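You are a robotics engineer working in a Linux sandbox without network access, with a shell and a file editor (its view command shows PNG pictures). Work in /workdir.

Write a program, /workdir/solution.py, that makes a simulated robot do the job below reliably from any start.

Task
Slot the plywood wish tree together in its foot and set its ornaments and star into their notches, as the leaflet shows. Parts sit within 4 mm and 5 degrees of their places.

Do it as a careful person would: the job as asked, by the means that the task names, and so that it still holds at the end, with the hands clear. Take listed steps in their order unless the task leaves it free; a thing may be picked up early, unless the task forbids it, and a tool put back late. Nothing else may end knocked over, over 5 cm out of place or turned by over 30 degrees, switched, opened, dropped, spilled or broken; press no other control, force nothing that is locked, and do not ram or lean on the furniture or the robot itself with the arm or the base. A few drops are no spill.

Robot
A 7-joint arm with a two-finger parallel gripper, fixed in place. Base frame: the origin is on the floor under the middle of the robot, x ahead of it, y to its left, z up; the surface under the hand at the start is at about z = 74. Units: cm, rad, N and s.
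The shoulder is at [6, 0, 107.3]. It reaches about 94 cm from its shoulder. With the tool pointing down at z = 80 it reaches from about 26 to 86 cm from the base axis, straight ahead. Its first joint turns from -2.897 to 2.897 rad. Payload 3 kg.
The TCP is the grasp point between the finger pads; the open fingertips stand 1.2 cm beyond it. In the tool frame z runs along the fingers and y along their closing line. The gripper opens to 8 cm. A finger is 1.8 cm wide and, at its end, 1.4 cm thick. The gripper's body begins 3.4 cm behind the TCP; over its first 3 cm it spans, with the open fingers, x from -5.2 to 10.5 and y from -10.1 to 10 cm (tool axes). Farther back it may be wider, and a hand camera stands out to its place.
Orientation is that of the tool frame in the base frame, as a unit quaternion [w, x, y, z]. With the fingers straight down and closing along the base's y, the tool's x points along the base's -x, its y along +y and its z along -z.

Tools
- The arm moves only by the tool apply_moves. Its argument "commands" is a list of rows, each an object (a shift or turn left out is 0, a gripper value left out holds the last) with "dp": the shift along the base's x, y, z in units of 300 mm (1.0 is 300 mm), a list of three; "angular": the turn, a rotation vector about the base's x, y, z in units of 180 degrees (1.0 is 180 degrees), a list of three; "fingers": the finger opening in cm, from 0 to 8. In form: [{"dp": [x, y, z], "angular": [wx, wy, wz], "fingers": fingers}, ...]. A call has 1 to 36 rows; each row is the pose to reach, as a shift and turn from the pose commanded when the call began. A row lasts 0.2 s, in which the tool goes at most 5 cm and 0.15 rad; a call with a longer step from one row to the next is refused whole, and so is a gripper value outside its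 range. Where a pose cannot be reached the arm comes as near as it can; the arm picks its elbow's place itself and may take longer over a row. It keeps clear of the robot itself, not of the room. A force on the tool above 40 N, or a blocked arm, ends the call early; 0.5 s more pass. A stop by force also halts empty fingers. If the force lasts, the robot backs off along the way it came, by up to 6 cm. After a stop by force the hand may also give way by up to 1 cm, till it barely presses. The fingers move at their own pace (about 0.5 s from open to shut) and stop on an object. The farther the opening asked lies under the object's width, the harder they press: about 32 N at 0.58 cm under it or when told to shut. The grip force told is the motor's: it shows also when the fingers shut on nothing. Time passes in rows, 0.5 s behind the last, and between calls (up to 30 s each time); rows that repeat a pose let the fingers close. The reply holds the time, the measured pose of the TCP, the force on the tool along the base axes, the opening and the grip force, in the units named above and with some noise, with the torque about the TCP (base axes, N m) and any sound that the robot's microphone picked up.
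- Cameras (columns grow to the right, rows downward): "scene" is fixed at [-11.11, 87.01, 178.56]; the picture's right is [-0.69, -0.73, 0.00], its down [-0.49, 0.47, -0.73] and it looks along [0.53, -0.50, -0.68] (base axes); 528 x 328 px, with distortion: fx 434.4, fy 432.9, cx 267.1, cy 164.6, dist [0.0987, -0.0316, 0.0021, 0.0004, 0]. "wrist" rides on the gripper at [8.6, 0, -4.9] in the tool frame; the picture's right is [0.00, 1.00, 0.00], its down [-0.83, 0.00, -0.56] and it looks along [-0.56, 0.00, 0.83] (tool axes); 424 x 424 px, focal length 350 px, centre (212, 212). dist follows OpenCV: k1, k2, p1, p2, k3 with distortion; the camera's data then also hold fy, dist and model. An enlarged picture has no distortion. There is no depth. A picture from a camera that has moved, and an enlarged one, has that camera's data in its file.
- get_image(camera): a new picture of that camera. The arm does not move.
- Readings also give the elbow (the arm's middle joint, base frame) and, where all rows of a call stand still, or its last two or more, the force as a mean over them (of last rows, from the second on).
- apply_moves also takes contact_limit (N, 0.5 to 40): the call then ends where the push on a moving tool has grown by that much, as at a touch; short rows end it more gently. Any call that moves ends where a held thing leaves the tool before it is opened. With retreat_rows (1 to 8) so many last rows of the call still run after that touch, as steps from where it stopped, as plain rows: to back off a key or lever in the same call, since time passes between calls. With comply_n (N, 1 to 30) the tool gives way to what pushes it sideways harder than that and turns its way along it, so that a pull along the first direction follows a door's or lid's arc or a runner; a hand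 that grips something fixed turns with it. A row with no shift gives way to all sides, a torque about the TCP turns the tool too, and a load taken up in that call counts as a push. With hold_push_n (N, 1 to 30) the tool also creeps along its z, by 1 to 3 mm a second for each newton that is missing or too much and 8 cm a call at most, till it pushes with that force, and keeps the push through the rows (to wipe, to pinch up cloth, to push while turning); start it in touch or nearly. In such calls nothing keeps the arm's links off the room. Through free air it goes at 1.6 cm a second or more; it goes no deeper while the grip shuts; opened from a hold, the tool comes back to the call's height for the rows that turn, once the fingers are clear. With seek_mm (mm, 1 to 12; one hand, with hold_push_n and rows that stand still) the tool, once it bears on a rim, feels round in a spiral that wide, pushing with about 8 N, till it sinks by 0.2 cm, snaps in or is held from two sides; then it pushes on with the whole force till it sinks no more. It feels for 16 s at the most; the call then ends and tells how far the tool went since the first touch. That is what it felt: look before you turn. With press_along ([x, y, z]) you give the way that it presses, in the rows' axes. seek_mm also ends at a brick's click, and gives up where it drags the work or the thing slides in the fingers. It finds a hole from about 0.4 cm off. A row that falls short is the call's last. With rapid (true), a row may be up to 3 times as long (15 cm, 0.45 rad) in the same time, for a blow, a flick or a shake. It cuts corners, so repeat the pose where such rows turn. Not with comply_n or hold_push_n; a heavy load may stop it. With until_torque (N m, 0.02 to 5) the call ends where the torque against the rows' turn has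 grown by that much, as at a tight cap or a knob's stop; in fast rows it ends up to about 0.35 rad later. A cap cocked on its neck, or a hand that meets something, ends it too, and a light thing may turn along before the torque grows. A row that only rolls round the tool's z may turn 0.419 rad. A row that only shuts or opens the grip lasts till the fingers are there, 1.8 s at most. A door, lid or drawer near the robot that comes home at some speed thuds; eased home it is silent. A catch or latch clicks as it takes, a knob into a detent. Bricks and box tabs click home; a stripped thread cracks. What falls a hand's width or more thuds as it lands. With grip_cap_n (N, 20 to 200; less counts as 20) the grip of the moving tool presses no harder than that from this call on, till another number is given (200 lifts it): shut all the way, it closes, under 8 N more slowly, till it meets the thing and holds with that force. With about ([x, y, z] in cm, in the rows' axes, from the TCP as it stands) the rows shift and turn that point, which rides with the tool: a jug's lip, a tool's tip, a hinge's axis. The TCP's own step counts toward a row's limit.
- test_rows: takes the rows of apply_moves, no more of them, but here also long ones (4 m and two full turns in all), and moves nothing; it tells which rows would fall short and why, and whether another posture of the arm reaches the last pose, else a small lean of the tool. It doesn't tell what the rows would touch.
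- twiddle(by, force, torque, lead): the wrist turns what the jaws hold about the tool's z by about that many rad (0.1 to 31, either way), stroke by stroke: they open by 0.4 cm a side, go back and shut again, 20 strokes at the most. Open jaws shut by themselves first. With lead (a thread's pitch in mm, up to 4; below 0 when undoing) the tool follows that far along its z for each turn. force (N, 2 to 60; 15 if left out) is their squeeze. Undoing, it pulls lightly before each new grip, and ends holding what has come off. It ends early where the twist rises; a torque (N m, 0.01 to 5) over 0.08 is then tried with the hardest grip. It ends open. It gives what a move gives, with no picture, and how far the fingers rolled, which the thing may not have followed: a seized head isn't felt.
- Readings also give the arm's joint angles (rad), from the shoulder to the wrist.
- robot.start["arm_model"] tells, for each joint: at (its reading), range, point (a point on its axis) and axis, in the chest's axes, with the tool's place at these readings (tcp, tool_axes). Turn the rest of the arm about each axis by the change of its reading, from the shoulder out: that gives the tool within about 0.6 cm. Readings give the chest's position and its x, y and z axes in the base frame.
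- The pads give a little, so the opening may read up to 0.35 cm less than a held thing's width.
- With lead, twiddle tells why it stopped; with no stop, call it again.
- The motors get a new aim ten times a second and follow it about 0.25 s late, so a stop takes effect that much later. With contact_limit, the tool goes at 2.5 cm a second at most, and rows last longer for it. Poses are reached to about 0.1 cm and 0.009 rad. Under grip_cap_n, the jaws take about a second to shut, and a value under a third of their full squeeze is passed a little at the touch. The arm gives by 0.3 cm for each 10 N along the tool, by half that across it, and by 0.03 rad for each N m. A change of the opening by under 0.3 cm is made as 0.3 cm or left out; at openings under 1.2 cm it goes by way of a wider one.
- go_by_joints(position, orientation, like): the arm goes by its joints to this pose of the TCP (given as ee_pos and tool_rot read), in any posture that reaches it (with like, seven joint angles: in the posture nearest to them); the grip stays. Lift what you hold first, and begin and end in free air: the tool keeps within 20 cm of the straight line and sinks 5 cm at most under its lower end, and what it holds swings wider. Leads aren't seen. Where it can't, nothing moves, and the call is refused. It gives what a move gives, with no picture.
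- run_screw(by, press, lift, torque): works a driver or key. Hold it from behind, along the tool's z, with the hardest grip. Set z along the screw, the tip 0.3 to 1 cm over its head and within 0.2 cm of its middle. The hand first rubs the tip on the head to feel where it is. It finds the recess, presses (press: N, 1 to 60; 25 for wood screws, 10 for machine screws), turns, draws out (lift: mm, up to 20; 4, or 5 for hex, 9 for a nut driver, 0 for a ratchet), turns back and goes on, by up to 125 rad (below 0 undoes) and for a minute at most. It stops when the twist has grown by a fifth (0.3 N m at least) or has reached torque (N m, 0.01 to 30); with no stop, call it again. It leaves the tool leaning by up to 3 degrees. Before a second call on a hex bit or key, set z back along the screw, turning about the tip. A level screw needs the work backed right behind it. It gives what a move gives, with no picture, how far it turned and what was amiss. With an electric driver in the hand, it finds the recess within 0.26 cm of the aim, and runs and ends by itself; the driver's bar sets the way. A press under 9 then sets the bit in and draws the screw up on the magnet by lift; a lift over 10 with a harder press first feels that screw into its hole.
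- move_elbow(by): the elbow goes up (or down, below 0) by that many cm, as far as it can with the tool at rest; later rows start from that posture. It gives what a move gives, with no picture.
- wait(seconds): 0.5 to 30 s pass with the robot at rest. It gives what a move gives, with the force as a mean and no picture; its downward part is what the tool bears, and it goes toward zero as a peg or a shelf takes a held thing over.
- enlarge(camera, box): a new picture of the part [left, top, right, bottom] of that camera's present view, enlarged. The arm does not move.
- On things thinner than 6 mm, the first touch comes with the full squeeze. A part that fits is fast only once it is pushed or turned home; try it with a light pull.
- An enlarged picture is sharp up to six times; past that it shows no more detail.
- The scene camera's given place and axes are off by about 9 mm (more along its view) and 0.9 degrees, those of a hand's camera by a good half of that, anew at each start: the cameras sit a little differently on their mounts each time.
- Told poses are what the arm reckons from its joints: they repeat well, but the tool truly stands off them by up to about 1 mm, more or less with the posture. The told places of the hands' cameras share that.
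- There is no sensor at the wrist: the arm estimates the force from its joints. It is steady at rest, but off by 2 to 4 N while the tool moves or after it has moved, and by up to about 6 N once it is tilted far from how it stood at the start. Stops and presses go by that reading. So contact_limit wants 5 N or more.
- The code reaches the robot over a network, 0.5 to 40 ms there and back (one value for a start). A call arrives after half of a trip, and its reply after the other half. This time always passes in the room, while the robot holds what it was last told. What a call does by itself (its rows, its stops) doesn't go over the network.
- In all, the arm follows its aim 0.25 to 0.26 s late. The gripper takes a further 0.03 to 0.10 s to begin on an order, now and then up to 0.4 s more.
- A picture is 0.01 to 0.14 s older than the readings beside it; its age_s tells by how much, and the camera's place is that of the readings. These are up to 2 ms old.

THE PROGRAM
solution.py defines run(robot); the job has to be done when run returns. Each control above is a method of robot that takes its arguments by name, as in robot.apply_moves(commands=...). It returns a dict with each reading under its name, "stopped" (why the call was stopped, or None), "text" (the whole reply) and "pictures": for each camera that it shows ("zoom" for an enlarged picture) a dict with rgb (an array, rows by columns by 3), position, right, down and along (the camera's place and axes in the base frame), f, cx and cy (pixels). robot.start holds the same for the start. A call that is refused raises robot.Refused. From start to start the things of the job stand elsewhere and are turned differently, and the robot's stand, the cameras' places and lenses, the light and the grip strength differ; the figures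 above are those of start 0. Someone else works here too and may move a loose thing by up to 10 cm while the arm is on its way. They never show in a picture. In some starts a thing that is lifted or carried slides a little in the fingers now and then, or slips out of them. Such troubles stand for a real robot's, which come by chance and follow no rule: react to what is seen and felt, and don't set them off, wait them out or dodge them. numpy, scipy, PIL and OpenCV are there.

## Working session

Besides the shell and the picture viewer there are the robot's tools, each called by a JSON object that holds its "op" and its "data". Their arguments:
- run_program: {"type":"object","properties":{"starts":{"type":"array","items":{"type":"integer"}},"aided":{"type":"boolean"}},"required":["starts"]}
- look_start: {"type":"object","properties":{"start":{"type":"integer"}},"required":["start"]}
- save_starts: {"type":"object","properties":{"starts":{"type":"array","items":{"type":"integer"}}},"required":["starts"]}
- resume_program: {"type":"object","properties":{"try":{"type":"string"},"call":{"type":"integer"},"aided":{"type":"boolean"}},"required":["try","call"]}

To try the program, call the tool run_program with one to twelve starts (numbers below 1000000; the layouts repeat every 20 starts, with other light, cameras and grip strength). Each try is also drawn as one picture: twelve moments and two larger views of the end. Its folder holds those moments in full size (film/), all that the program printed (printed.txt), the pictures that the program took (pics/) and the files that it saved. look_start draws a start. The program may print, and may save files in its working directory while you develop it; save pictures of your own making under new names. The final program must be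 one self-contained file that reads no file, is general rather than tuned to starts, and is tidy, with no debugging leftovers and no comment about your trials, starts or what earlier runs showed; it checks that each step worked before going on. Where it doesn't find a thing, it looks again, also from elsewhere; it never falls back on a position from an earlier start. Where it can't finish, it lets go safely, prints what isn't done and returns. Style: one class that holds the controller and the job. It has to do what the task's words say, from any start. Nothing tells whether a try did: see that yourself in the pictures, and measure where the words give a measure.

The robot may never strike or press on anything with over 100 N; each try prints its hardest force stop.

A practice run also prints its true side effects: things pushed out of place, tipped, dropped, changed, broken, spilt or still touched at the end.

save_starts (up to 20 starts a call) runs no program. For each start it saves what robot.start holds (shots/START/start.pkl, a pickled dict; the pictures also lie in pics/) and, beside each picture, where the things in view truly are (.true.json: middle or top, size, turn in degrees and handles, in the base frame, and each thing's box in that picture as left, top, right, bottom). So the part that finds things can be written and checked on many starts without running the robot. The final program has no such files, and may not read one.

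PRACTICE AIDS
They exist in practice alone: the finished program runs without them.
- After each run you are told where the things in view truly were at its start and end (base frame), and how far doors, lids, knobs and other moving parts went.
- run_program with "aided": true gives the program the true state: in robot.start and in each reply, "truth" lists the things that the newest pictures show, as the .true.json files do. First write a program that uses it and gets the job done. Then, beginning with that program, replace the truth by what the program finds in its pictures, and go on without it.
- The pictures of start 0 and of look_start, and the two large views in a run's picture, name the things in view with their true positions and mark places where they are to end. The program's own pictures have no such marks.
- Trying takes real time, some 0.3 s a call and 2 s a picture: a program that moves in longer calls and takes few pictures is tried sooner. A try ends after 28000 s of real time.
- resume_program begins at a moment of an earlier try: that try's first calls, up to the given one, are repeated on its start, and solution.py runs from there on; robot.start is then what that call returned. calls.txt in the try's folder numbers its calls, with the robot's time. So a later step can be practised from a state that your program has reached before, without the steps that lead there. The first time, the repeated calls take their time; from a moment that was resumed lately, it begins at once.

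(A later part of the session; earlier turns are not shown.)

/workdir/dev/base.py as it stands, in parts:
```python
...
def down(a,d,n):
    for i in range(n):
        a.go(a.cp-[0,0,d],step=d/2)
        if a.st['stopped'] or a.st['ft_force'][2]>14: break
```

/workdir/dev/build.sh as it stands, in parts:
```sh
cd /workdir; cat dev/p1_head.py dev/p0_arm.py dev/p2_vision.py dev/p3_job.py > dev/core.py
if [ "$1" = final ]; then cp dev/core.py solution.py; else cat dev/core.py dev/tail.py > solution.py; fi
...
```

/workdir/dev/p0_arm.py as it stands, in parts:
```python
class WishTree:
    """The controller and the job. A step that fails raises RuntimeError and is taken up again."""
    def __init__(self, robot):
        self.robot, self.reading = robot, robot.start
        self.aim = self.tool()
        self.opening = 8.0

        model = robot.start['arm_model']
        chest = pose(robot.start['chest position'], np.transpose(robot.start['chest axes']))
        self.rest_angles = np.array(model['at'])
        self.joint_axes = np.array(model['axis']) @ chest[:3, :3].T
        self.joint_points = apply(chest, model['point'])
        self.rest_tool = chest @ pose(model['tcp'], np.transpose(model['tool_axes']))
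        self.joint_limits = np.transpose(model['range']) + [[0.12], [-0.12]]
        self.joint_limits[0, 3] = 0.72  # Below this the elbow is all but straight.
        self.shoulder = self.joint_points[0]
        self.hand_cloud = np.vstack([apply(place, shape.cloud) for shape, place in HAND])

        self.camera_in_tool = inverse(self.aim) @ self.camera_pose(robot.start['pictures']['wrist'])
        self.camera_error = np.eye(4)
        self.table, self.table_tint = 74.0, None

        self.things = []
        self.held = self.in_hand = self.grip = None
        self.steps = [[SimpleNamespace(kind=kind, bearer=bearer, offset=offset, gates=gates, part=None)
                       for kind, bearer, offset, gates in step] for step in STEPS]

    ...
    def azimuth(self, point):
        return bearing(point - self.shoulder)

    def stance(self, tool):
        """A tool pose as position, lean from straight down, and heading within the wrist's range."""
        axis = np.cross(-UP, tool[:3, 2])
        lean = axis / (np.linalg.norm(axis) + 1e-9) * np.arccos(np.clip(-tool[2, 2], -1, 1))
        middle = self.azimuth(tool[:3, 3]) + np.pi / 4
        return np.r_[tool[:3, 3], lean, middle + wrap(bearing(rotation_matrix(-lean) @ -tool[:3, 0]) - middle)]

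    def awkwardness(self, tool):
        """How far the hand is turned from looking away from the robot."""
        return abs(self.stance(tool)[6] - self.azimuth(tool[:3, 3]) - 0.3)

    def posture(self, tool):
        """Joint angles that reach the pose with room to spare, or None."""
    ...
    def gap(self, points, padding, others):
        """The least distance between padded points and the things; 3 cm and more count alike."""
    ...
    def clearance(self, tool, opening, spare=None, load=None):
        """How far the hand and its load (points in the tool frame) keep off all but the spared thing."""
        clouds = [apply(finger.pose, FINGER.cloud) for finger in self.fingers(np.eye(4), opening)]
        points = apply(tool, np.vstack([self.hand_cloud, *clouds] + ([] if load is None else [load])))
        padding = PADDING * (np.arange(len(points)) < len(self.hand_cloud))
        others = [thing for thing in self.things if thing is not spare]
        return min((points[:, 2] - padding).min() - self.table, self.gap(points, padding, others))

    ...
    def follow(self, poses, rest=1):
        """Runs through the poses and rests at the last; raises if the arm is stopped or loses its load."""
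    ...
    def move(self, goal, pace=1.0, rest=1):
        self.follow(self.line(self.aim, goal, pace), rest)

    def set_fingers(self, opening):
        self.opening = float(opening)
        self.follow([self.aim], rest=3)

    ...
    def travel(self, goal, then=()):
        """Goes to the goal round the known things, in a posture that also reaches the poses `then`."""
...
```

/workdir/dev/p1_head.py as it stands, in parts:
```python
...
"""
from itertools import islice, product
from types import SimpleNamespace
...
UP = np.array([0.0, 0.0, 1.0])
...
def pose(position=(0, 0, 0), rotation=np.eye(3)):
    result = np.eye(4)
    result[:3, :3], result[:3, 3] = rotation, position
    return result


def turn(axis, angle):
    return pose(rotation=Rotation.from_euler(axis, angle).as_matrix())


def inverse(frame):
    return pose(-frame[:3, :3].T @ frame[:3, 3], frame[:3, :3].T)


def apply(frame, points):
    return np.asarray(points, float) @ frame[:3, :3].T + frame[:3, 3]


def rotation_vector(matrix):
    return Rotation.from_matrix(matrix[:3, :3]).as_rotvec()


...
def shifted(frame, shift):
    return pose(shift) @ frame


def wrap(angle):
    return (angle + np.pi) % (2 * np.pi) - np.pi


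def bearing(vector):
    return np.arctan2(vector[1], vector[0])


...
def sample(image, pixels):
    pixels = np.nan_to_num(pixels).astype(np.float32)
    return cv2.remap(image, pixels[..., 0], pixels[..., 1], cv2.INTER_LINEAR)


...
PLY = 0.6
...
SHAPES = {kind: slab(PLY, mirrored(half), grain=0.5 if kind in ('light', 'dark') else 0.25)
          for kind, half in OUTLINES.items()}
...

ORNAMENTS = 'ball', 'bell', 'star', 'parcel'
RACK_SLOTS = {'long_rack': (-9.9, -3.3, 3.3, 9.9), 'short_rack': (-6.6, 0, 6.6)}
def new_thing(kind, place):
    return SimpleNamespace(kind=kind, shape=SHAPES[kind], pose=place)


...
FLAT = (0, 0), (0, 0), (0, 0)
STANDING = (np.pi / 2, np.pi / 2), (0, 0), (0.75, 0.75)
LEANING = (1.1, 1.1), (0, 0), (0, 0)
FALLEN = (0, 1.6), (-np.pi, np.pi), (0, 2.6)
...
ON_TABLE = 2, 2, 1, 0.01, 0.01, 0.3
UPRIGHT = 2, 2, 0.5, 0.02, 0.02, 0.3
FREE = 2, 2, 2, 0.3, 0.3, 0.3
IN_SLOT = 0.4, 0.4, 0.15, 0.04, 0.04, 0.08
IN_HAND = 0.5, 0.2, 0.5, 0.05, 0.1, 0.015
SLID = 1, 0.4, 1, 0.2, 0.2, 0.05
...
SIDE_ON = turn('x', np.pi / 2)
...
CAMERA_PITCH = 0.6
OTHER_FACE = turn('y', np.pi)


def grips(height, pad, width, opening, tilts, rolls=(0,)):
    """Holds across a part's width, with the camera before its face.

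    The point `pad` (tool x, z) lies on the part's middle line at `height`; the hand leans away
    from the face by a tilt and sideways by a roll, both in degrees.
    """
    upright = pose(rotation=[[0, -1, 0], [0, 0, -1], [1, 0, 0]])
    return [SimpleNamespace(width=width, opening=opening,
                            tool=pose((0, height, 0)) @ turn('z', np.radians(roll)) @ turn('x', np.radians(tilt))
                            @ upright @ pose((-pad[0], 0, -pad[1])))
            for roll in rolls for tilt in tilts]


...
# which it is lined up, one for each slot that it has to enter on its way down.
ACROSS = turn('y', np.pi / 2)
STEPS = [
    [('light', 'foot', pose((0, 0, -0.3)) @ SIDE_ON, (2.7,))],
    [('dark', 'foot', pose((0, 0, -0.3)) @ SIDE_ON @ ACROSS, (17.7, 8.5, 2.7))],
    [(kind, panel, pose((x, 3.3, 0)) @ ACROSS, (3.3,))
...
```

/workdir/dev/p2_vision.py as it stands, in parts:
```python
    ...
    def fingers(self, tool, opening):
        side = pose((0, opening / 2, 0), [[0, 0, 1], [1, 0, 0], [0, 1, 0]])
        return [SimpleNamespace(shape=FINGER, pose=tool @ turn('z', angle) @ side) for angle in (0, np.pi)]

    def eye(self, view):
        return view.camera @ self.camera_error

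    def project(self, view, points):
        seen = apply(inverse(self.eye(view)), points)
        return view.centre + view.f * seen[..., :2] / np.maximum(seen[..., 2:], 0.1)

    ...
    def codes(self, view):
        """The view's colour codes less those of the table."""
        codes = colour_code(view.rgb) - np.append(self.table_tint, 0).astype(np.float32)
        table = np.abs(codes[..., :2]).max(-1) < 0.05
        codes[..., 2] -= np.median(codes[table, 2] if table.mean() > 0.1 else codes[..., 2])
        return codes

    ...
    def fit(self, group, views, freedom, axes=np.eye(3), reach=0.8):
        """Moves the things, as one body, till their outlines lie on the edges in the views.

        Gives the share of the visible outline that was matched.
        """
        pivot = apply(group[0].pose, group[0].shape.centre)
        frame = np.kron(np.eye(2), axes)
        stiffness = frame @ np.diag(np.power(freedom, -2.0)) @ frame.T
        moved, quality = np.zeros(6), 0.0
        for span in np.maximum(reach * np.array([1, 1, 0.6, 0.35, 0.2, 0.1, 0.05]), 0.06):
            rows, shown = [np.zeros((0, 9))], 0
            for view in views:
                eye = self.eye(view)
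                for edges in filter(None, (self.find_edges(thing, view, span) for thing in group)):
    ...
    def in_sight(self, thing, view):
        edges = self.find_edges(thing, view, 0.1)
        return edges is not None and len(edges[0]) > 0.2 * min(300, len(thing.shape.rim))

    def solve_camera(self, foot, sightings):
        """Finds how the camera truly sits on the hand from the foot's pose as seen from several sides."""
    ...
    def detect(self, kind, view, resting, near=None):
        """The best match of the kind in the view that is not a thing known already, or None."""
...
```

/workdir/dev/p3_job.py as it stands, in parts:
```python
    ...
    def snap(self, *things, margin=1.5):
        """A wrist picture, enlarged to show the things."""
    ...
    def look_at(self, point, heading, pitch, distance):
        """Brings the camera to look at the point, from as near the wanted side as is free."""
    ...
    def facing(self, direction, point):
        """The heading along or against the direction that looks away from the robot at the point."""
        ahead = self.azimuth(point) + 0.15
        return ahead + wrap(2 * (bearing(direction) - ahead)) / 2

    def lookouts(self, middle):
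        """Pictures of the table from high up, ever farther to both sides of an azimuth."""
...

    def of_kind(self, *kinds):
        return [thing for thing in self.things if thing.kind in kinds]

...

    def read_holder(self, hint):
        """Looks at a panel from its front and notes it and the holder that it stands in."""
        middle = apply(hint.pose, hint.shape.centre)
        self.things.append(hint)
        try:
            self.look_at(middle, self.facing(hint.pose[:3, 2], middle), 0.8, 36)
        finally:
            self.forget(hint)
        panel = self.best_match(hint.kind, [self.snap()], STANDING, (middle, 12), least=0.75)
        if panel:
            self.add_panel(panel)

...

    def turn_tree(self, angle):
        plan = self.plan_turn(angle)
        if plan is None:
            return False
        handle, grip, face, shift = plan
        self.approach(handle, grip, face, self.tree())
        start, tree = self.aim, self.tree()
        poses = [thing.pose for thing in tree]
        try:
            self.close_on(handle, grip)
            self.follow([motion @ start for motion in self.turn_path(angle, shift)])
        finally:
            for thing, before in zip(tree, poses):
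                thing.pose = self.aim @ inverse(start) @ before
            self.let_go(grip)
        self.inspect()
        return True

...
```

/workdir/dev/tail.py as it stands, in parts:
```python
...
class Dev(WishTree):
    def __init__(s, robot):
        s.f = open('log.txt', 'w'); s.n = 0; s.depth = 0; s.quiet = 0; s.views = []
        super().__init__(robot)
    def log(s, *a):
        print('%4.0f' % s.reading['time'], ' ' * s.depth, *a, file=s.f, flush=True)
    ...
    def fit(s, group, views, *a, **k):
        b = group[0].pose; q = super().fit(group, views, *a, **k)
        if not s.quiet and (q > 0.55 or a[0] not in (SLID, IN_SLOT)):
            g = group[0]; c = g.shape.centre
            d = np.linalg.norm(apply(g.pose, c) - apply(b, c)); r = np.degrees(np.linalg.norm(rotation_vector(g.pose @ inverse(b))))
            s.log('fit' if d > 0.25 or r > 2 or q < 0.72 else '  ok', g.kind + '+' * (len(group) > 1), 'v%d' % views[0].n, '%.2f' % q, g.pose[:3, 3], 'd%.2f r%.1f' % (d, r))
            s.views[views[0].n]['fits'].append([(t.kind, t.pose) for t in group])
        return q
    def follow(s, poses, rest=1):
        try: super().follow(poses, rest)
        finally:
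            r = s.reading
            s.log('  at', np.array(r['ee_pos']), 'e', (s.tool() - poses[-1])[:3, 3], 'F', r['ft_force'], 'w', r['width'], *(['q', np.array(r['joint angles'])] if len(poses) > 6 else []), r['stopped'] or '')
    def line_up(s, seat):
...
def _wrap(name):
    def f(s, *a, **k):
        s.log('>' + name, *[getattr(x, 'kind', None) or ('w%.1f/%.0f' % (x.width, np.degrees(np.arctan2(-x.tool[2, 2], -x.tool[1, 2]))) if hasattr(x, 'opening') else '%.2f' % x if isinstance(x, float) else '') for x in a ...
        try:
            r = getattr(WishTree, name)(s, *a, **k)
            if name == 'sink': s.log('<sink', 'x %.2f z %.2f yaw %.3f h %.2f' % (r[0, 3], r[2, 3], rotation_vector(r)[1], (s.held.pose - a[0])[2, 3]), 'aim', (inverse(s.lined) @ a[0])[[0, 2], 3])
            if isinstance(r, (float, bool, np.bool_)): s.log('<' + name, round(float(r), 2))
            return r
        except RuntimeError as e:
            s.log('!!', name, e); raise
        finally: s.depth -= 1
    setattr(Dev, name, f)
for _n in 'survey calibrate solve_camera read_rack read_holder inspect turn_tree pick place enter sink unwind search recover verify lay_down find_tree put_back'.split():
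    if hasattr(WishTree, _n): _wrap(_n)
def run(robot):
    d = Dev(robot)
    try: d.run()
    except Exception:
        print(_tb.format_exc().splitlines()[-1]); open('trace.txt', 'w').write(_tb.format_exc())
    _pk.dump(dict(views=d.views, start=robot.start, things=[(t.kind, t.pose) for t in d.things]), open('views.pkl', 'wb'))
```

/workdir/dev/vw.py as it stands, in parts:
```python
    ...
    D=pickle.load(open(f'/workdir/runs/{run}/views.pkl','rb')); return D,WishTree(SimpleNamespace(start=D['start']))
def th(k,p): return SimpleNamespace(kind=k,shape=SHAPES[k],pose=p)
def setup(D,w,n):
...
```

```bash
cd /workdir/dev; python3 - <<'E'
s=open('p1_head.py').read()
a=s.index("def grips(")
s=s[:a]+'''# Points on the finger pads (tool x, z) that a grip may use.
MIDDLE, TIP, FLAT_TIP, CORNER = (0, 0.33), (0, 1.2), (0, 1.0), (-0.78, 1.06)
BEFORE_FACE = pose(rotation=[[0, -1, 0], [0, 0, -1], [1, 0, 0]])


def grips(height, pad, width, opening, tilts, rocks=(0,), spins=(0,), x=0):
    """Holds on a part's cut edges: the pads' point lies at (x, height) and the camera is before the face.

    The hand leans away from the face by a tilt and is turned about the face's normal by a spin.
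    A rock leans it sideways instead, and the part follows as the fingers close. All are in degrees.
    """
    point = pose((x, height, 0))
    return [SimpleNamespace(width=width, opening=opening, shallow=pad in (FLAT_TIP, CORNER), sets=tilt < 90,
                            rock=point @ turn('z', np.radians(rock)) @ inverse(point),
                            tool=point @ turn('z', np.radians(spin)) @ turn('x', np.radians(tilt))
                            @ BEFORE_FACE @ pose((-pad[0], 0, -pad[1])))
            for rock, spin, tilt in product(rocks, spins, tilts)]


def lying_grips(across, lengthwise):
    """Holds on a lying part: slanted ones from which it can be set in, and upright ones to move it."""
    return ([grip for y, width in across for grip in grips(y, CORNER, width, min(8, width + 1), (50, 60))]
            + [grip for y, width in across for grip in grips(y, FLAT_TIP, width, min(8, width + 1), (90,), spins=(0, 180))]
            + [grip for x, y, width in lengthwise
               for grip in grips(y, FLAT_TIP, width, width + 1, (90,), spins=(90, -90), x=x)])


# The holds of each part in order of preference.
BRANCH_ENDS = [(-10.3, 4.15, 2.85), (10.3, 4.15, 2.85)]
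GRIPS = {
    'light': grips(13.9, MIDDLE, 7.55, 8, (10, 20, 28, 36, 45, 52)) + lying_grips([(13.9, 7.55)], BRANCH_ENDS),
    'dark': grips(19.15, MIDDLE, 2.2, 4, (0, 10, 20, 30, 40)) + lying_grips([(13.9, 7.55), (19.15, 2.2)], BRANCH_ENDS),
    'ball': grips(2.15, MIDDLE, 4.15, 5.2, (30, 36)) + grips(4.07, TIP, 1.0, 2.2, (18, 26))
            + grips(4.17, TIP, 1.0, 2.2, (18,), (8, -8, 15, -15)) + lying_grips([(1.95, 4.15)], [(0, 2.25, 4.5)]),
    'bell': grips(2.3, MIDDLE, 3.1, 4.6, (30, 36)) + grips(3.98, TIP, 0.8, 2.2, (18, 26))
            + lying_grips([(2.1, 3.05)], [(0, 2.25, 4.5)]),
    'parcel': grips(2.6, MIDDLE, 3.4, 4.2, (25, 18, 32)) + lying_grips([(2.0, 3.4)], [(0, 2.2, 4.35)]),
    'star': grips(3.35, MIDDLE, 5.7, 6.5, (10, 0, 20, 30)) + lying_grips([(3.35, 5.7)], []),
}


def turning_grip(top, tilt):
    """A hold on both faces of a panel's top, which does not twist out of the fingers."""
    return SimpleNamespace(width=PLY, opening=2.4, shallow=False, tool=pose((0, top - 2.1, 0)) @ ACROSS
                           @ turn('x', np.radians(tilt)) @ BEFORE_FACE)


# The leaflet's steps. A seat: the part, its pose on the foot, and the heights above that from which
# it is lined up, one for each slot that it has to enter on its way down.
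ON_FOOT = {'light': pose((0, 0, -0.3)) @ SIDE_ON, 'dark': pose((0, 0, -0.3)) @ SIDE_ON @ ACROSS}
STEPS = [
    [('light', ON_FOOT['light'], (2.9,))],
    [('dark', ON_FOOT['dark'], (17.9, 8.7, 2.9))],
    [(kind, ON_FOOT[panel] @ pose((x, 3.3, 0)) @ ACROSS, (3.5,))
     for kind, panel in (('bell', 'dark'), ('ball', 'light')) for x in (-9.2, 9.2)],
    [('parcel', ON_FOOT['light'] @ pose((x, 9.0, 0)) @ ACROSS, (3.5,)) for x in (-5.6, 5.6)],
    [('star', ON_FOOT['dark'] @ pose((0, 17.2, 0)) @ ACROSS, (4.0,))],
]
'''
s=s.replace("OTHER_FACE = turn('y', np.pi)\n\n\n#","ACROSS = turn('y', np.pi / 2)\nFACES = np.eye(4), turn('y', np.pi)\n\n#")
s=s.replace("SLID = ","NUDGED = 1, 1, 0.1, 0.002, 0.002, 0.05\nSLID = ")
s=s.replace("import islice, product","import chain, islice, product")
s=s.replace("ORNAMENTS = 'ball'","PANELS = 'light', 'dark'\nORNAMENTS = 'ball'")
s=s.replace("return SimpleNamespace(kind=kind, shape=SHAPES[kind], pose=place)\n","""return SimpleNamespace(kind=kind, shape=SHAPES[kind], pose=place, quality=0.0, stand=None)


def middle_of(thing):
    return apply(thing.pose, thing.shape.centre)


def among(thing, group):
    return any(thing is member for member in group)
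""")
open('p1_head.py','w').write(s)

s=open('p0_arm.py').read()
a=s.index("        self.things = []"); b=s.index("    # -----")
s=s[:a]+'''        self.things, self.overview, self.foot = [], [], None
        self.held = self.in_hand = self.grip = None
        self.trouble_spot, self.tree_in_doubt = None, False
        self.homes = {}
        self.steps = [[SimpleNamespace(kind=kind, offset=offset, gates=gates, on_tree=True, part=None)
                       for kind, offset, gates in step] for step in STEPS]
        self.seats = list(chain(*self.steps))

'''+s[b:]
open('p0_arm.py','w').write(s)
s=open('p2_vision.py').read()
s=s.replace("pivot = apply(group[0].pose, group[0].shape.centre)","pivot = middle_of(group[0])")
open('p2_vision.py','w').write(s)

s=open('p3_job.py').read()
a=s.index("    def of_kind(self")
head=s[:a]
open('p3_job.py','w').write(head+'''    def looks_round(self, spot):
        """Pictures of a spot from above, taken from three sides."""
        for swing in (0, 0.9, -0.9):
            self.look_at(np.append(spot[:2], self.table), self.azimuth(spot) + swing, 0.45, 42)
            yield self.snap()

    def of_kind(self, *kinds):
        return [thing for thing in self.things if thing.kind in kinds]

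    def forget(self, *things):
        self.things = [thing for thing in self.things if not among(thing, things)]

    def wanted(self, kind):
        """How many parts of the kind are not accounted for."""
        return sum(seat.kind == kind for seat in self.seats) - len(self.of_kind(kind))

    def best_match(self, kind, views, resting, near=None, least=0.65):
        matches = [self.detect(kind, view, resting, near or (self.shoulder, 100)) for view in views]
        return max((m for m in matches if m and m.quality > least), key=lambda m: m.quality, default=None)

    def measure_foot(self, foot, view):
        """Fits the foot, taking care that its long slot is not mistaken for the short one."""
        trials = [new_thing('foot', foot.pose @ turn('z', angle)) for angle in (0, np.pi / 2)]
        self.forget(foot)
        for trial in trials:
            self.fit([trial], [view], FREE, reach=1.5)
            trial.quality = self.fit([trial], [view], FREE, reach=0.3)
        self.things.append(foot)
        return max(trials, key=lambda trial: trial.quality)

    def calibrate(self, foot):
        """Looks at the foot from several sides to place both it and the camera exactly."""
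        sightings = []
        for swing, pitch, distance in ((0, 0.6, 28), (0.8, 0.8, 28), (0, 0.1, 28), (-0.7, 0.8, 28), (0, 1.1, 26)):
            self.look_at(foot.pose[:3, 3] + UP, self.azimuth(foot.pose[:3, 3]) + swing, pitch, distance)
            view = self.snap(foot, margin=2.5)
            seen = self.measure_foot(foot, view)
            if seen.quality < 0.7:
                return False
            if sightings and seen.pose[:3, 0] @ foot.pose[:3, 0] < 0:
                seen.pose = seen.pose @ turn('z', np.pi)
            foot.pose = seen.pose
            sightings.append((view.camera, inverse(self.eye(view)) @ seen.pose))
        return self.solve_camera(foot, sightings) < 2

    def add_part(self, part):
        """Notes a part, and the holder under it if it is a panel that stands upright."""
        self.things.append(part)
        if part.kind in PANELS and part.pose[2, 1] > 0.98:
            place = pose((*part.pose[:2, 3], self.table + 1.2)) @ turn('z', bearing(part.pose[:3, 0]))
            self.forget(*(holder for holder in self.of_kind('holder')
                          if np.linalg.norm((holder.pose - place)[:3, 3]) < 7))
            part.stand = new_thing('holder', place)
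            self.things.append(part.stand)

    def examine(self, hint):
        """Looks closely at what may be a part, from two sides, and notes the part if it is one."""
        middle, normal, radius = middle_of(hint), hint.pose[:3, 2], hint.shape.radius
        heading, pitch = (self.facing(normal, middle), 0.8) if abs(normal[2]) < 0.5 else (self.azimuth(middle), 0.4)
        views = []
        self.things.append(hint)
        try:
            for swing in (0.45, -0.45):
                self.look_at(middle, heading + swing, pitch, 17 + 1.7 * radius)
                views.append(self.snap(hint, margin=3))
        finally:
            self.forget(hint)
        trials = [hint, *filter(None, (self.detect(hint.kind, view, FALLEN, (middle, radius + 3)) for view in views))]
        for trial in trials:
            trial.quality = self.fit([trial], views, FREE, reach=0.1 * radius + 0.3)
        part = max(trials, key=lambda trial: trial.quality)
        if part.quality > 0.6:
            heights = apply(part.pose, np.c_[part.shape.outline, np.zeros(len(part.shape.outline))])[:, 2]
            if np.abs(heights - self.table - PLY / 2).max() < 0.35:
                face = FACES[int(part.pose[2, 2] < 0)]
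                part.pose = pose((*part.pose[:2, 3], self.table + PLY / 2)) @ turn('z', bearing((part.pose @ face)[:3, 0]))
            self.add_part(part)

    def read_rack(self, hint):
        """Looks at a rack from its front and notes it and the ornaments that stand in it."""
        middle = hint.pose[:3, 3]
        self.look_at(middle + UP, self.facing(hint.pose[:3, 1], middle), 0.85, 33)
        view = self.snap()
        racks = [self.best_match(kind, [view], FLAT, (middle, 8), least=0.55)
                 for kind in RACK_SLOTS if not self.of_kind(kind)]
        rack = max(filter(None, racks), key=lambda match: match.quality ** 2 * match.shape.radius, default=None)
        if rack:
            self.things.append(rack)
            view = self.snap(rack)
            for x in RACK_SLOTS[rack.kind]:
                trials = [new_thing(kind, rack.pose @ pose((x, 0, -0.1)) @ SIDE_ON)
                          for kind in ORNAMENTS if self.wanted(kind)]
                for trial in trials:
                    trial.quality, trial.stand = self.fit([trial], [view], IN_SLOT, reach=0.4), rack
                self.things += sorted((t for t in trials if t.quality > 0.65), key=lambda t: t.quality)[-1:]

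    def find_racks(self, view):
        for kind in RACK_SLOTS:
            hint = not self.of_kind(kind) and self.best_match(kind, [view], FLAT, least=0.65)
            if hint:
                self.read_rack(hint)

    def survey(self):
        """Finds the foot, the leaflet and the parts in their holders and racks."""
        self.things = []
        matches = (self.best_match('foot', [view], FLAT, least=0.7)
                   for view in self.lookouts(self.azimuth(self.aim[:3, 3])))
        foot = next(filter(None, matches), None)
        if foot is None:
            raise RuntimeError('the foot is not to be seen')
        self.things.append(foot)
        views = self.overview = list(islice(self.lookouts(self.azimuth(foot.pose[:3, 3])), 3))
        self.things += filter(None, [self.best_match('leaflet', views, LEANING, (foot.pose[:3, 3], 45))])
        self.things += filter(None, [self.best_match(kind, views, STANDING, least=0.4) for kind in PANELS])
        if not self.calibrate(foot):
            raise RuntimeError('the foot did not stay where it was seen')
        self.foot = foot
        for thing in self.of_kind('leaflet'):
            self.fit([thing], views, ON_TABLE, reach=1.5)
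        for hint in self.of_kind(*PANELS):
            self.forget(hint)
            if self.fit([hint], views, UPRIGHT, reach=1.0) > 0.7:
                self.add_part(hint)
            else:
                self.examine(hint)
        for view in views:
            self.find_racks(view)

    def search(self, kind):
        """Looks for a missing part, first where the last trouble was and then all over the table."""
        spot = self.foot.pose[:3, 3] if self.trouble_spot is None else self.trouble_spot
        for view in chain(self.looks_round(spot), self.lookouts(self.azimuth(spot))):
            self.find_racks(view)
            hint = self.wanted(kind) and self.best_match(kind, [view], FALLEN, least=0.35)
            if hint:
                self.examine(hint)
            if not self.wanted(kind):
                return
        raise RuntimeError(f'a {kind} is not to be found')

    # ------------------------------------------------------------------ the tree

    def tree(self):
        return [self.foot] + [seat.part for seat in self.seats if seat.part]

    def seat_pose(self, seat):
        return self.foot.pose @ seat.offset if seat.on_tree else seat.offset

    def set_tree(self, place):
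        self.foot.pose = place
        for seat in self.seats:
            if seat.part:
                seat.part.pose = self.seat_pose(seat)

    def fit_tree(self, views, freedom, reach):
        """Measures where the tree stands; leaves it where it was and gives False if it does not match."""
        before = self.foot.pose
        self.set_tree(pose((*before[:2, 3], self.table + 1.3)) @ turn('z', bearing(before[:3, 0])))
        matched = self.fit(self.tree(), views, freedom, reach=reach) > 0.55
        self.set_tree(self.foot.pose if matched else before)
        return matched

    def inspect(self, toward=None, side=1):
        """Looks at the tree between two branches, next to a heading if one is given, and measures it."""
        middle = self.foot.pose[:3, 3]
        ahead = self.azimuth(middle) + 0.1
        wanted = ahead if toward is None else toward + 0.3 * side * np.sign(wrap(ahead - toward))
        heading = wanted + wrap(4 * (bearing(self.foot.pose[:3, 0]) + np.pi / 4 - wanted)) / 4
        self.look_at(middle + 7 * UP, heading, 0.9, 31)
        view = self.snap(*self.tree())
        self.tree_in_doubt = not (self.fit_tree([view], (2, 2, 0.15, 0.003, 0.003, 0.3), 1.5)
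                                  and self.fit_tree([view], NUDGED, 0.5))
        if self.tree_in_doubt:
            raise RuntimeError('the tree is not where it was')

    def find_tree(self):
        """Finds the tree again after it may have been moved."""
        spot = self.foot.pose[:3, 3]
        for view in self.looks_round(spot):
            tree = self.tree()
            self.forget(*tree)
            hint = self.best_match('foot', [view], FLAT, (spot, 16), least=0.3)
            self.things += tree
            places = [self.foot.pose] + [hint.pose @ turn('z', k * np.pi / 2) for k in range(4) if hint]
            ranked = []
            for place in places:
                self.set_tree(place)
                quality = self.fit(tree, [view], ON_TABLE, reach=1.5)
                twist = np.linalg.norm(rotation_vector(inverse(places[0]) @ self.foot.pose))
                ranked.append((quality - 0.01 * twist, self.foot.pose))
            quality, place = max(ranked, key=lambda entry: entry[0])
            self.set_tree(place if quality > 0.6 else places[0])
            if quality > 0.6:
                return self.inspect()
        raise RuntimeError('the tree is not to be found')

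    def check_seat(self, seat, heading):
        """Makes sure that a part sits in its seat, looking from a second side if need be."""
        part = seat.part
        for side in (1, -1):
            self.inspect(heading, side)
            quality = self.fit([part], [self.snap(part)], (0.5, 0.5, 0.5, 0.1, 0.1, 0.1), reach=0.6)
            off = inverse(self.seat_pose(seat)) @ part.pose
            distance = np.linalg.norm(apply(off, part.shape.centre) - part.shape.centre)
            if quality > 0.6 and distance < 0.4 and np.linalg.norm(rotation_vector(off)) < 0.085:
                return self.set_tree(self.foot.pose)
        seat.part = None
        if quality < 0.6:
            self.mislay(part)
        raise RuntimeError(f'the {part.kind} does not sit in its place')

    def turn_path(self, angle, shift):
        """Motions of the tree that turn it about its middle; it slides easily only while it turns."""
        middle = self.foot.pose[:3, 3]
        count = int(abs(angle) / 0.06) + 4
        angles = angle * (1 - np.cos(np.arange(1, count + 1) * np.pi / count)) / 2
        return [pose(middle + shift * min(1, 3.5 * abs(a) / (np.linalg.norm(shift) + 1e-9))) @ turn('z', a)
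                @ pose(-middle) for a in angles]

    def plan_turn(self, angle):
        """The hold and the shift with which the tree turns with the most room, or None."""
        tree = self.tree()
        handle = tree[:3][-1]
        others = [thing for thing in self.things if not among(thing, tree)]
        cloud = np.vstack([apply(thing.pose, thing.shape.cloud[::3]) for thing in tree])
        cloud = cloud[np.linalg.norm(cloud[:, :2] - self.foot.pose[:2, 3], axis=1) > 6.5]
        shifts = [np.zeros(3)] + [length * turn('z', a)[:3, 0] for length in (1.5, 3, 4.5)
                                  for a in np.arange(8) * np.pi / 4]

        def room(shift):
            least = min(self.gap(apply(motion, cloud), np.zeros(len(cloud)), others)
                        for motion in self.turn_path(angle, shift)[1::3])
            return min(least, 0.8) - 0.05 * np.linalg.norm(shift)

        for shift in sorted(shifts, key=room, reverse=True)[:4]:
            path = self.turn_path(angle, shift)
            for tilt, face in product((0, 10, -10), FACES):
                grip = turning_grip(handle.shape.outline[:, 1].max(), tilt)
                tools = [motion @ handle.pose @ face @ grip.tool for motion in [np.eye(4)] + path]
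                headings = [self.stance(tool)[6] for tool in tools]
                if np.abs(np.diff(headings)).max() < 1 and self.feasible(
                        [tools[0] @ pose((0, 0, -4)), tools[-1] @ pose((0, 0, -4))] + tools[::5], grip.opening, handle):
                    return handle, grip, face, shift
        return None

    def turn_tree(self, angle):
        plan = self.plan_turn(angle)
        if plan is None:
            return False
        handle, grip, face, shift = plan
        self.tree_in_doubt = True
        self.approach(handle, grip, face)
        self.close_on(handle, grip)
        start, before = self.aim, self.foot.pose
        try:
            self.follow([motion @ start for motion in self.turn_path(angle, shift)])
        finally:
            self.set_tree(self.aim @ inverse(start) @ before)
            self.let_go(grip)
        self.inspect()
        return True

    # ------------------------------------------------------------------ choosing

    def feasible(self, tools, opening, part, least=0.2):
        return (all(self.clearance(tool, opening, part) > least for tool in tools)
                and all(self.posture(tool) is not None for tool in tools))

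    def holds(self, parts):
        """The ways to take one of the parts, the best first: the part, the grip and the side it comes from."""
        found = []
        for part in parts:
            for (rank, grip), face in product(enumerate(GRIPS[part.kind]), FACES):
                tool = part.pose @ face @ grip.rock @ grip.tool
                poses = tool, tool @ pose((0, 0, -2)), tool @ pose((0, 0, -4)), shifted(tool, 2.5 * UP)
                if (grip.shallow == (part.pose[2, 1] < 0.94) or 0.5 < part.pose[2, 1] < 0.94) and tool[2, 2] < -0.45:
                    if self.feasible(poses, grip.opening, part, -0.1 if grip.shallow else 0.08):
                        found.append((rank + self.awkwardness(tool), part, grip, face @ grip.rock))
        return [hold[1:] for hold in sorted(found, key=lambda hold: hold[0])]

    def way_in(self, seat, part, tool_on_part, opening):
        """The seat's pose, turned to the side from which a part so held can be set in, or None."""
        ways = []
        for face in FACES:
            place = self.seat_pose(seat) @ face
            tool = place @ tool_on_part
            poses = tool, shifted(tool, seat.gates[0] * UP), tool @ pose((0, 0, -4))
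            if self.feasible(poses, opening, part, 0.3 if seat.on_tree and not self.held else 0.0):
                ways.append((self.awkwardness(tool), place))
        return min(ways, key=lambda way: way[0])[1] if ways else None

    def choices(self, seats, holds):
        """For each seat that can be filled as the tree stands: the seat, the part and its hold."""
        for seat in seats:
            for part, grip, face in holds:
                if part.kind == seat.kind and grip.sets and self.way_in(seat, part, grip.tool, grip.opening) is not None:
                    yield seat, part, grip, face
                    break

    def turns(self, seats, holds):
        """Angles to turn the tree by that bring some of the seats within reach, the best first."""
        before, angles, counts = self.foot.pose, np.arange(-12, 13) * np.pi / 12, []
        for angle in angles:
            self.set_tree(before @ turn('z', angle))
            counts.append(len(list(self.choices(seats, holds))))
        self.set_tree(before)
        steady = np.min([counts, counts[-2:-1] + counts[:-1], counts[1:] + counts[1:2]], axis=0)
        return [angles[k] for k in np.argsort(0.3 * np.abs(angles) - counts - steady) if counts[k]]

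    def is_bare_table(self, points):
        """Whether a picture of the survey showed plain table under all the points."""
        bare = np.zeros(len(points), bool)
        for view in self.overview:
            table = (np.abs(self.codes(view)[..., :2]).max(-1) < 0.09).astype(np.float32)
            bare |= sample(table, self.project(view, points)[None])[0] > 0.5
        return bare.mean() > 0.9

    def lying_places(self):
        """Free places to lay the held part down flat, from which it can be taken with a slanted hand."""
        part = self.held
        others = [thing for thing in self.things if thing is not part]
        slanted = next(grip for grip in GRIPS[part.kind] if grip.shallow)
        face = FACES[int(self.in_hand[2, 2] > 0)]
        spots = [self.shoulder * (1, 1, 0) + radius * turn('z', self.azimuth(self.foot.pose[:3, 3]) + swing)[:3, 0]
                 for radius, swing in product(range(32, 68, 5), np.arange(-10, 11) / 10)]
        for spot in sorted(spots, key=lambda spot: np.linalg.norm(spot - middle_of(part))):
            for swing in (0, 0.7, -0.7, 1.4, -1.4):
                place = (pose(spot + (self.table + PLY / 2) * UP) @ turn('z', self.azimuth(spot) + np.pi / 2 + swing)
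                         @ pose(-part.shape.centre))
                cloud, tool = apply(place, part.shape.cloud[::5]), place @ face @ inverse(self.in_hand)
                if (self.gap(cloud, np.zeros(len(cloud)), others) > 1.5
                        and self.feasible([place @ slanted.tool, place @ slanted.tool @ pose((0, 0, -4)), tool,
                                           tool @ pose((0, 0, -4))], slanted.opening, part, -0.25)
                        and self.is_bare_table(cloud)):
                    yield place @ face

    # ------------------------------------------------------------------ handling

    def mislay(self, part):
        """Gives up what is known of a part's place, so that it is searched for."""
        self.forget(part)
        self.trouble_spot = middle_of(part)

    def lose(self, part):
        self.held = None
        self.mislay(part)
        raise RuntimeError(f'the {part.kind} slipped out of the fingers')

    def approach(self, part, grip, face):
        """Stops short of the part, measures it from there and puts the open fingers round it."""
        for _ in range(3):
            tool = part.pose @ face @ grip.tool
            self.opening = float(grip.opening)
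            self.travel(tool @ pose((0, 0, -4)), then=[tool, shifted(tool, 2.5 * UP)])
            if among(part, self.tree()):
                if not self.fit_tree([self.snap()], NUDGED, 0.6):
                    raise RuntimeError('the tree is not where it was')
            elif self.fit([part], [self.snap(part)], LYING if grip.shallow else UPRIGHT, reach=1.0) < 0.55:
                self.mislay(part)
                self.forget(*(thing for thing in self.things
                              if part.stand and among(part.stand, (thing, thing.stand))))
                raise RuntimeError(f'the {part.kind} is not where it was')
            off = inverse(tool) @ part.pose @ face @ grip.tool
            if np.linalg.norm(off[:3, 3]) < 0.6 and np.linalg.norm(rotation_vector(off)) < 0.08:
                break
        tool = tool @ off
        self.move(tool @ pose((0, 0, -3)))
        self.move(tool @ pose((0, 0, -1.2)), rest=2)
        tool = shifted(tool, (self.aim - self.tool())[:3, 3] * (1, 1, 0))
        if grip.shallow:
            self.move(shifted(tool, -0.3 * UP), pace=0.5, rest=2)
            tool = shifted(self.aim, UP * ((self.tool() - self.aim)[2, 3] + 0.06))
        self.move(tool, pace=0.5)

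    def close_on(self, part, grip):
        self.set_fingers(0)
        if abs(self.reading['width'] - grip.width) > 0.45:
            self.let_go(grip)
            if not among(part, self.tree()):
                self.mislay(part)
            raise RuntimeError(f'the fingers did not close on the {part.kind} as they should')

    def let_go(self, grip):
        self.held = None
        self.set_fingers(min(8, max(grip.opening, self.reading['width'] + 0.8)))
        self.move(self.aim @ pose((0, 0, -4)))

    def pick(self, part, grip, face):
        self.approach(part, grip, face)
        if part.stand:
            self.homes[part.kind] = part.pose
        self.close_on(part, grip)
        part.pose, part.stand = part.pose @ face, None
        self.held, self.grip, self.in_hand = part, grip, inverse(self.tool()) @ part.pose
        self.move(shifted(self.aim, 2.5 * UP), pace=0.6, rest=2)
        self.measure_held()

    def measure_held(self):
        """Measures how the part sits in the fingers; it may have slid down or swung in them."""
        part = self.held
        for attempt in range(3):
            view = self.snap(part, margin=0.8)
            part.pose = view.tool @ self.in_hand
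            if self.fit([part], [view], IN_HAND, view.tool[:3, :3], 0.5) > 0.75 - 0.1 * attempt:
                self.in_hand = inverse(view.tool) @ part.pose
                return view
            view = self.snap()
            trials = [new_thing(part.kind, shifted(view.tool @ turn('y', swing) @ turn('x', roll), -drop * UP)
                                @ self.in_hand)
                      for drop, swing, roll in product((0, 1, 2), (0, 0.3, -0.3, 0.6), (0, 0.25, -0.25))]
            self.forget(part)
            for trial in trials:
                trial.quality = self.fit([trial], [view], SLID, view.tool[:3, :3], 0.8)
            self.things.append(part)
            best = max(trials, key=lambda trial: trial.quality)
            if best.quality > 0.5:
                self.in_hand = inverse(view.tool) @ best.pose
            part.pose = view.tool @ self.in_hand
        raise RuntimeError(f'the {part.kind} is not seen in the fingers')

    def line_up(self, seat):
        """Measures the held part and the tree below it; gives the seat's pose, facing as the part does."""
        views = [self.measure_held()]
        if seat.on_tree:
            views.append(self.snap(self.foot))
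            if not self.fit_tree(views, NUDGED, 0.5) and self.in_sight(self.foot, views[1]):
                raise RuntimeError('the tree is not where it was')
        place = self.seat_pose(seat)
        return place @ FACES[int(place[:3, 0] @ self.held.pose[:3, 0] < 0)]

    def sink(self, place, top, bottom):
        """Lowers the held part over the place in short steps till it meets something.

        Gives its pose over the place where it was last free, and whether it met anything.
        """
        tool, lags = place @ inverse(self.in_hand), []
        for height in [top, top - 0.5, *np.arange(top - 0.95, bottom - 0.1, -0.25)]:
            self.move(shifted(tool, height * UP), pace=0.5, rest=2)
            lags.append(self.held.pose[2, 3] - height)
            if lags[-1] - np.median(lags[:-1] or lags) > 0.17:
                return free, True
            free = inverse(place) @ self.held.pose
            if len(lags) == 2:
                off = (self.held.pose - place)[:3, 3] * (1, 1, 0)
                twist = rotation_vector(self.held.pose @ inverse(place))[2]
                tool = pose(place[:3, 3] - off) @ turn('z', -0.7 * twist) @ pose(-place[:3, 3]) @ tool
        return free, False

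    def enter(self, seat, top, bottom):
        """Takes the held part through one gate, trying next to where it was blocked before."""
        narrow = bottom < 0 and (seat.kind in PANELS or not seat.on_tree)
        play = np.array([0.2, 0.035 if narrow else 0.16])
        offsets = np.array(list(product(np.arange(-4, 5) * 0.1, np.arange(-20, 21) * 0.02)))
        chances = 1 / (1 + ((offsets / 0.1) ** 2).sum(1)) ** 2
        for _ in range(16 if narrow else 6):
            place, width = self.line_up(seat), self.reading['width']
            x, z = offsets[chances.argmax()]
            free, met = self.sink(place @ pose((x, 0, z)), top, bottom)
            if abs(self.reading['width'] - width) > 0.08:
                self.measure_held()
            height = (self.held.pose - place)[2, 3]
            if (met and height < 0.4) if bottom < 0 else not met:
                return height
            chances *= 1 - 0.8 * np.exp(-(((offsets - free[[0, 2], 3] - (x, z)) / play) ** 4).sum(1))
            self.move(shifted(self.aim, (top + 0.2 - height) * UP), pace=0.5, rest=2)
            if not met:
                break
        raise RuntimeError(f'the {self.held.kind} does not go in')

    def insert(self, seat):
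        """Carries the held part to a seat, sets it in and lets go; on failure it is drawn out again."""
        part = self.held
        for _ in range(3):
            place = self.way_in(seat, part, inverse(self.in_hand), self.grip.opening)
            if place is None:
                raise RuntimeError(f'the {part.kind} cannot be set in as it is held')
            tool = place @ inverse(self.in_hand)
            self.travel(shifted(tool, (seat.gates[0] + 0.3) * UP), then=[tool])
            if np.abs(self.line_up(seat) @ inverse(self.in_hand) - tool)[:3, 3].max() < 0.4:
                break
        try:
            for top, below in zip(seat.gates, seat.gates[1:]):
                height = self.enter(seat, top, top - 2.0)
                self.move(shifted(self.aim, (below + 0.2 - height) * UP), pace=0.6, rest=2)
            self.enter(seat, seat.gates[-1], -0.75)
        except RuntimeError:
            if self.held:
                self.move(shifted(self.aim, (seat.gates[0] + 0.3 - (part.pose - place)[2, 3]) * UP), pace=0.6)
            raise
        self.move(shifted(self.aim, (self.tool() - self.aim)[2, 3] * UP))
        self.let_go(self.grip)
        part.pose = self.seat_pose(seat)

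    def put_down(self):
        """Puts the held part back in its slot or, if it cannot stand as it is held, lays it on the table."""
        part = self.held
        if part.kind in self.homes and self.grip.sets:
            home = SimpleNamespace(kind=part.kind, offset=self.homes[part.kind], gates=(2.9,), on_tree=False)
            if self.way_in(home, part, inverse(self.in_hand), self.grip.opening) is not None:
                return self.insert(home)
        place = next(self.lying_places(), None)
        if place is None:
            raise RuntimeError(f'there is no place to put the {part.kind} down')
        tool = place @ inverse(self.in_hand)
        self.travel(shifted(tool, 2.5 * UP), then=[tool])
        self.sink(place, 2.0, -0.5)
        self.let_go(self.grip)
        part.pose = place

    # ------------------------------------------------------------------ the job

    def fill(self, seat):
        """Sets the held part into its seat on the tree and checks it."""
        part, self.tree_in_doubt = self.held, True
        self.insert(seat)
        seat.part = part
        self.check_seat(seat, self.stance(self.aim)[6])

    def advance(self, seats):
        """Does the next thing toward filling one of the seats."""
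        if self.foot is None:
            return self.survey()
        if self.held:
            return self.put_down()
        if self.tree_in_doubt:
            return self.find_tree()
        for seat in seats:
            if self.wanted(seat.kind):
                return self.search(seat.kind)
        holds = self.holds([part for part in self.of_kind(*(seat.kind for seat in seats))
                            if not among(part, self.tree())])
        for seat, *hold in self.choices(seats, holds):
            self.pick(*hold)
            return self.fill(seat)
        if len(self.tree()) > 1 and any(self.turn_tree(angle) for angle in self.turns(seats, holds)):
            return None
        for hold in holds:
            if hold[1].shallow:
                return self.pick(*hold)
        raise RuntimeError('no part of this step can be taken to its place')

    def run(self):
        setbacks = 0
        for _ in range(80):
            seats = next(filter(None, ([seat for seat in step if not seat.part] for step in self.steps)), None)
            if not seats or setbacks >= 6:
                break
            try:
                self.advance(seats)
            except (RuntimeError, self.robot.Refused) as trouble:
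                print(trouble)
                setbacks += 1


def run(robot):
    WishTree(robot).run()
''')
s=open('p1_head.py').read()
s=s.replace("NUDGED = ","LYING = 1, 1, 0.03, 0.005, 0.005, 0.3\nNUDGED = ")
open('p1_head.py','w').write(s)
s=open('tail.py').read()
s=s.replace("""(r[0, 3], r[2, 3], rotation_vector(r)[1], (s.held.pose - a[0])[2, 3])""","""(r[0][0, 3], r[0][2, 3], rotation_vector(r[0])[1], (s.held.pose - a[0])[2, 3])""")
s=s.replace("read_holder","examine").replace("pick place enter","pick insert enter check_seat put_down").replace("inspect turn_tree","turn_tree")
s=s.replace("""        if not s.quiet and (q > 0.55 or a[0] not in (SLID, IN_SLOT)):""","""        if not s.quiet and a[0] is not SLID and (q > 0.55 or a[0] is not IN_SLOT):""")
s=s.replace("'e', (s.tool() - poses[-1])[:3, 3],","'e', (s.tool() - poses[-1])[:3, 3], (1000 * rotation_vector(s.tool() @ inverse(poses[-1]))).astype(int),")
s=s.replace("s.views = []","s.views = []; s.lined = np.eye(4)")
s=s.replace("""            s.log('!!', name, e); raise""","""            if not hasattr(e, 'told'): s.log('!!', name, e); e.told = 1
            raise""")
s=s.replace("""    _pk.dump(""","""    print('filled', ''.join(x.kind[:2] + ' ' if x.part else '-- ' for x in d.seats))
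    _pk.dump(""")
open('tail.py','w').write(s)
s=open('vw.py').read()
s=s.replace("def th(k,p): return SimpleNamespace(kind=k,shape=SHAPES[k],pose=p)","th=new_thing")
open('vw.py','w').write(s)
E
grep -n "OTHER_FACE" p*.py; sh build.sh
```

```text
1376 solution.py
```

{"op": "run_program", "data": {"starts": [5,3,16]}}

```text
start 5: the program ran to its end; ended at 971 s after 663 calls; force stops 0; side effects: none; picture: runs/018_start5/film.png
truly, at the start (base frame, cm): tree foot middle [71.7, 12.2, 75.3], turned 150.0 degrees; light green tree panel middle [72.1, 40.8, 83.1], turned -101.0 degrees; dark green tree panel middle [69.9, -17.5, 84.9], turned -124.0 degrees; ball ornament middle [51.1, 36.5, 76.9], turned -97.0 degrees; bell ornament middle [50.3, 29.9, 76.9], turned -97.0 degrees; parcel ornament middle [49.4, 23.4, 76.9], turned -97.0 degrees; parcel ornament middle [51.5, 11.8, 76.9], turned -88.0 degrees; star ornament middle [51.7, 5.2, 77.4], turned -88.0 degrees; ball ornament middle [51.9, -1.4, 76.9], turned -88.0 degrees; bell ornament middle [52.2, -8.0, 76.9], turned -88.0 degrees; ornament holder middle [51.8, 1.9, 74.8], turned -88.0 degrees; panel holder middle [69.9, -17.5, 75.2], turned -124.0 degrees
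truly, at the end (base frame, cm): tree foot middle [71.7, 12.2, 75.3], turned 32.0 degrees; light green tree panel middle [71.7, 12.2, 83.3], turned -148.0 degrees; dark green tree panel middle [71.7, 12.3, 85.1], turned 122.0 degrees; ball ornament middle [63.9, 7.4, 80.5], turned -58.0 degrees; bell ornament middle [66.8, 20.1, 80.5], turned -149.0 degrees; parcel ornament middle [76.4, 15.2, 86.2], turned 122.0 degrees; parcel ornament middle [51.5, 11.8, 76.9], turned -88.0 degrees; star ornament middle [51.7, 5.2, 77.4], turned -88.0 degrees; ball ornament middle [79.5, 17.2, 80.5], turned 122.0 degrees
the parcel does not sit in its place
a parcel is not to be found
a parcel is not to be found
a parcel is not to be found
a parcel is not to be found
a parcel is not to be found
filled li da be be ba ba -- -- --

start 3: the program ran to its end; ended at 485 s after 367 calls; force stops 0; side effects: none; picture: runs/018_start3/film.png
truly, at the start (base frame, cm): tree foot middle [70.3, 11.6, 75.3], turned -179.0 degrees; light green tree panel middle [65.8, 37.7, 83.1], turned -87.0 degrees; dark green tree panel middle [66.6, -11.5, 84.9], turned -93.0 degrees; ball ornament middle [55.8, 47.7, 76.9], turned -120.0 degrees; bell ornament middle [52.5, 42.0, 76.9], turned -120.0 degrees; parcel ornament middle [49.2, 36.3, 76.9], turned -120.0 degrees; parcel ornament middle [53.1, 18.6, 76.9], turned -101.0 degrees; star ornament middle [51.8, 12.1, 77.4], turned -101.0 degrees; ball ornament middle [50.5, 5.6, 76.9], turned -101.0 degrees; bell ornament middle [49.2, -0.8, 76.9], turned -101.0 degrees; panel holder middle [66.6, -11.5, 75.2], turned -93.0 degrees; ornament holder middle [51.2, 8.9, 74.8], turned -101.0 degrees
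truly, at the end (base frame, cm): tree foot middle [69.3, 12.9, 75.3], turned -60.0 degrees; light green tree panel middle [69.3, 12.9, 83.3], turned 120.0 degrees; dark green tree panel middle [69.3, 12.9, 85.1], turned 30.0 degrees; ball ornament middle [64.7, 20.8, 80.5], turned 25.0 degrees; bell ornament middle [77.3, 17.4, 80.5], turned 120.0 degrees; parcel ornament middle [66.5, 17.7, 86.2], turned -150.0 degrees; parcel ornament middle [53.1, 18.6, 76.9], turned -102.0 degrees; star ornament middle [51.8, 12.1, 77.4], turned -102.0 degrees; ball ornament middle [73.9, 4.9, 80.5], turned 30.0 degrees; bell ornament middle [61.3, 8.3, 80.5], turned -58.0 degrees; ornament holder middle [51.1, 8.9, 74.8], turned -102.0 degrees; panel holder middle [65.8, 37.7, 75.2], turned -87.0 degrees; ornament holder middle [52.5, 42.0, 74.8], turned -120.0 degrees; panel holder middle [66.6, -11.5, 75.2], turned -93.0 degrees; leaflet middle [92.3, 21.1, 87.3], turned -100.0 degrees
no part of this step can be taken to its place
no part of this step can be taken to its place
no part of this step can be taken to its place
no part of this step can be taken to its place
no part of this step can be taken to its place
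no part of this step can be taken to its place
filled li da be be ba ba pa -- --

start 16: the program ran to its end; ended at 658 s after 468 calls; force stops 0; side effects: none; picture: runs/018_start16/film.png
truly, at the start (base frame, cm): tree foot middle [64.8, 9.6, 75.3], turned 178.0 degrees; light green tree panel middle [64.2, 41.9, 83.1], turned -122.0 degrees; dark green tree panel middle [80.8, -12.9, 84.9], turned -91.0 degrees; ball ornament middle [42.8, 34.4, 76.9], turned -97.0 degrees; bell ornament middle [42.0, 27.9, 76.9], turned -97.0 degrees; parcel ornament middle [41.1, 21.3, 76.9], turned -97.0 degrees; parcel ornament middle [51.8, 9.4, 76.9], turned -106.0 degrees; star ornament middle [50.0, 3.0, 77.4], turned -106.0 degrees; ball ornament middle [48.2, -3.4, 76.9], turned -106.0 degrees; bell ornament middle [46.4, -9.7, 76.9], turned -106.0 degrees; ornament holder middle [49.1, -0.2, 74.8], turned -106.0 degrees; ornament holder middle [42.0, 27.9, 74.8], turned -97.0 degrees
truly, at the end (base frame, cm): tree foot middle [66.7, 9.7, 75.3], turned 17.0 degrees; light green tree panel middle [66.8, 9.8, 83.3], turned -163.0 degrees; dark green tree panel middle [66.8, 9.8, 85.2], turned 107.0 degrees; ball ornament middle [58.0, 7.0, 80.5], turned 109.0 degrees; bell ornament middle [64.0, 18.5, 80.5], turned 17.0 degrees; parcel ornament middle [72.1, 11.5, 86.2], turned -73.0 degrees; parcel ornament middle [61.5, 8.1, 86.2], turned -72.0 degrees; star ornament middle [66.8, 9.8, 94.9], turned 18.0 degrees; ball ornament middle [75.5, 12.6, 80.5], turned 108.0 degrees; bell ornament middle [69.5, 1.0, 80.5], turned 17.0 degrees; ornament holder middle [49.0, -0.2, 74.8], turned -106.0 degrees; panel holder middle [80.8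, -12.9, 75.2], turned -91.0 degrees; leaflet middle [87.1, 23.4, 87.3], turned -82.0 degrees; ornament holder middle [42.0, 27.9, 74.8], turned -97.0 degrees
filled li da be be ba ba pa pa st
```

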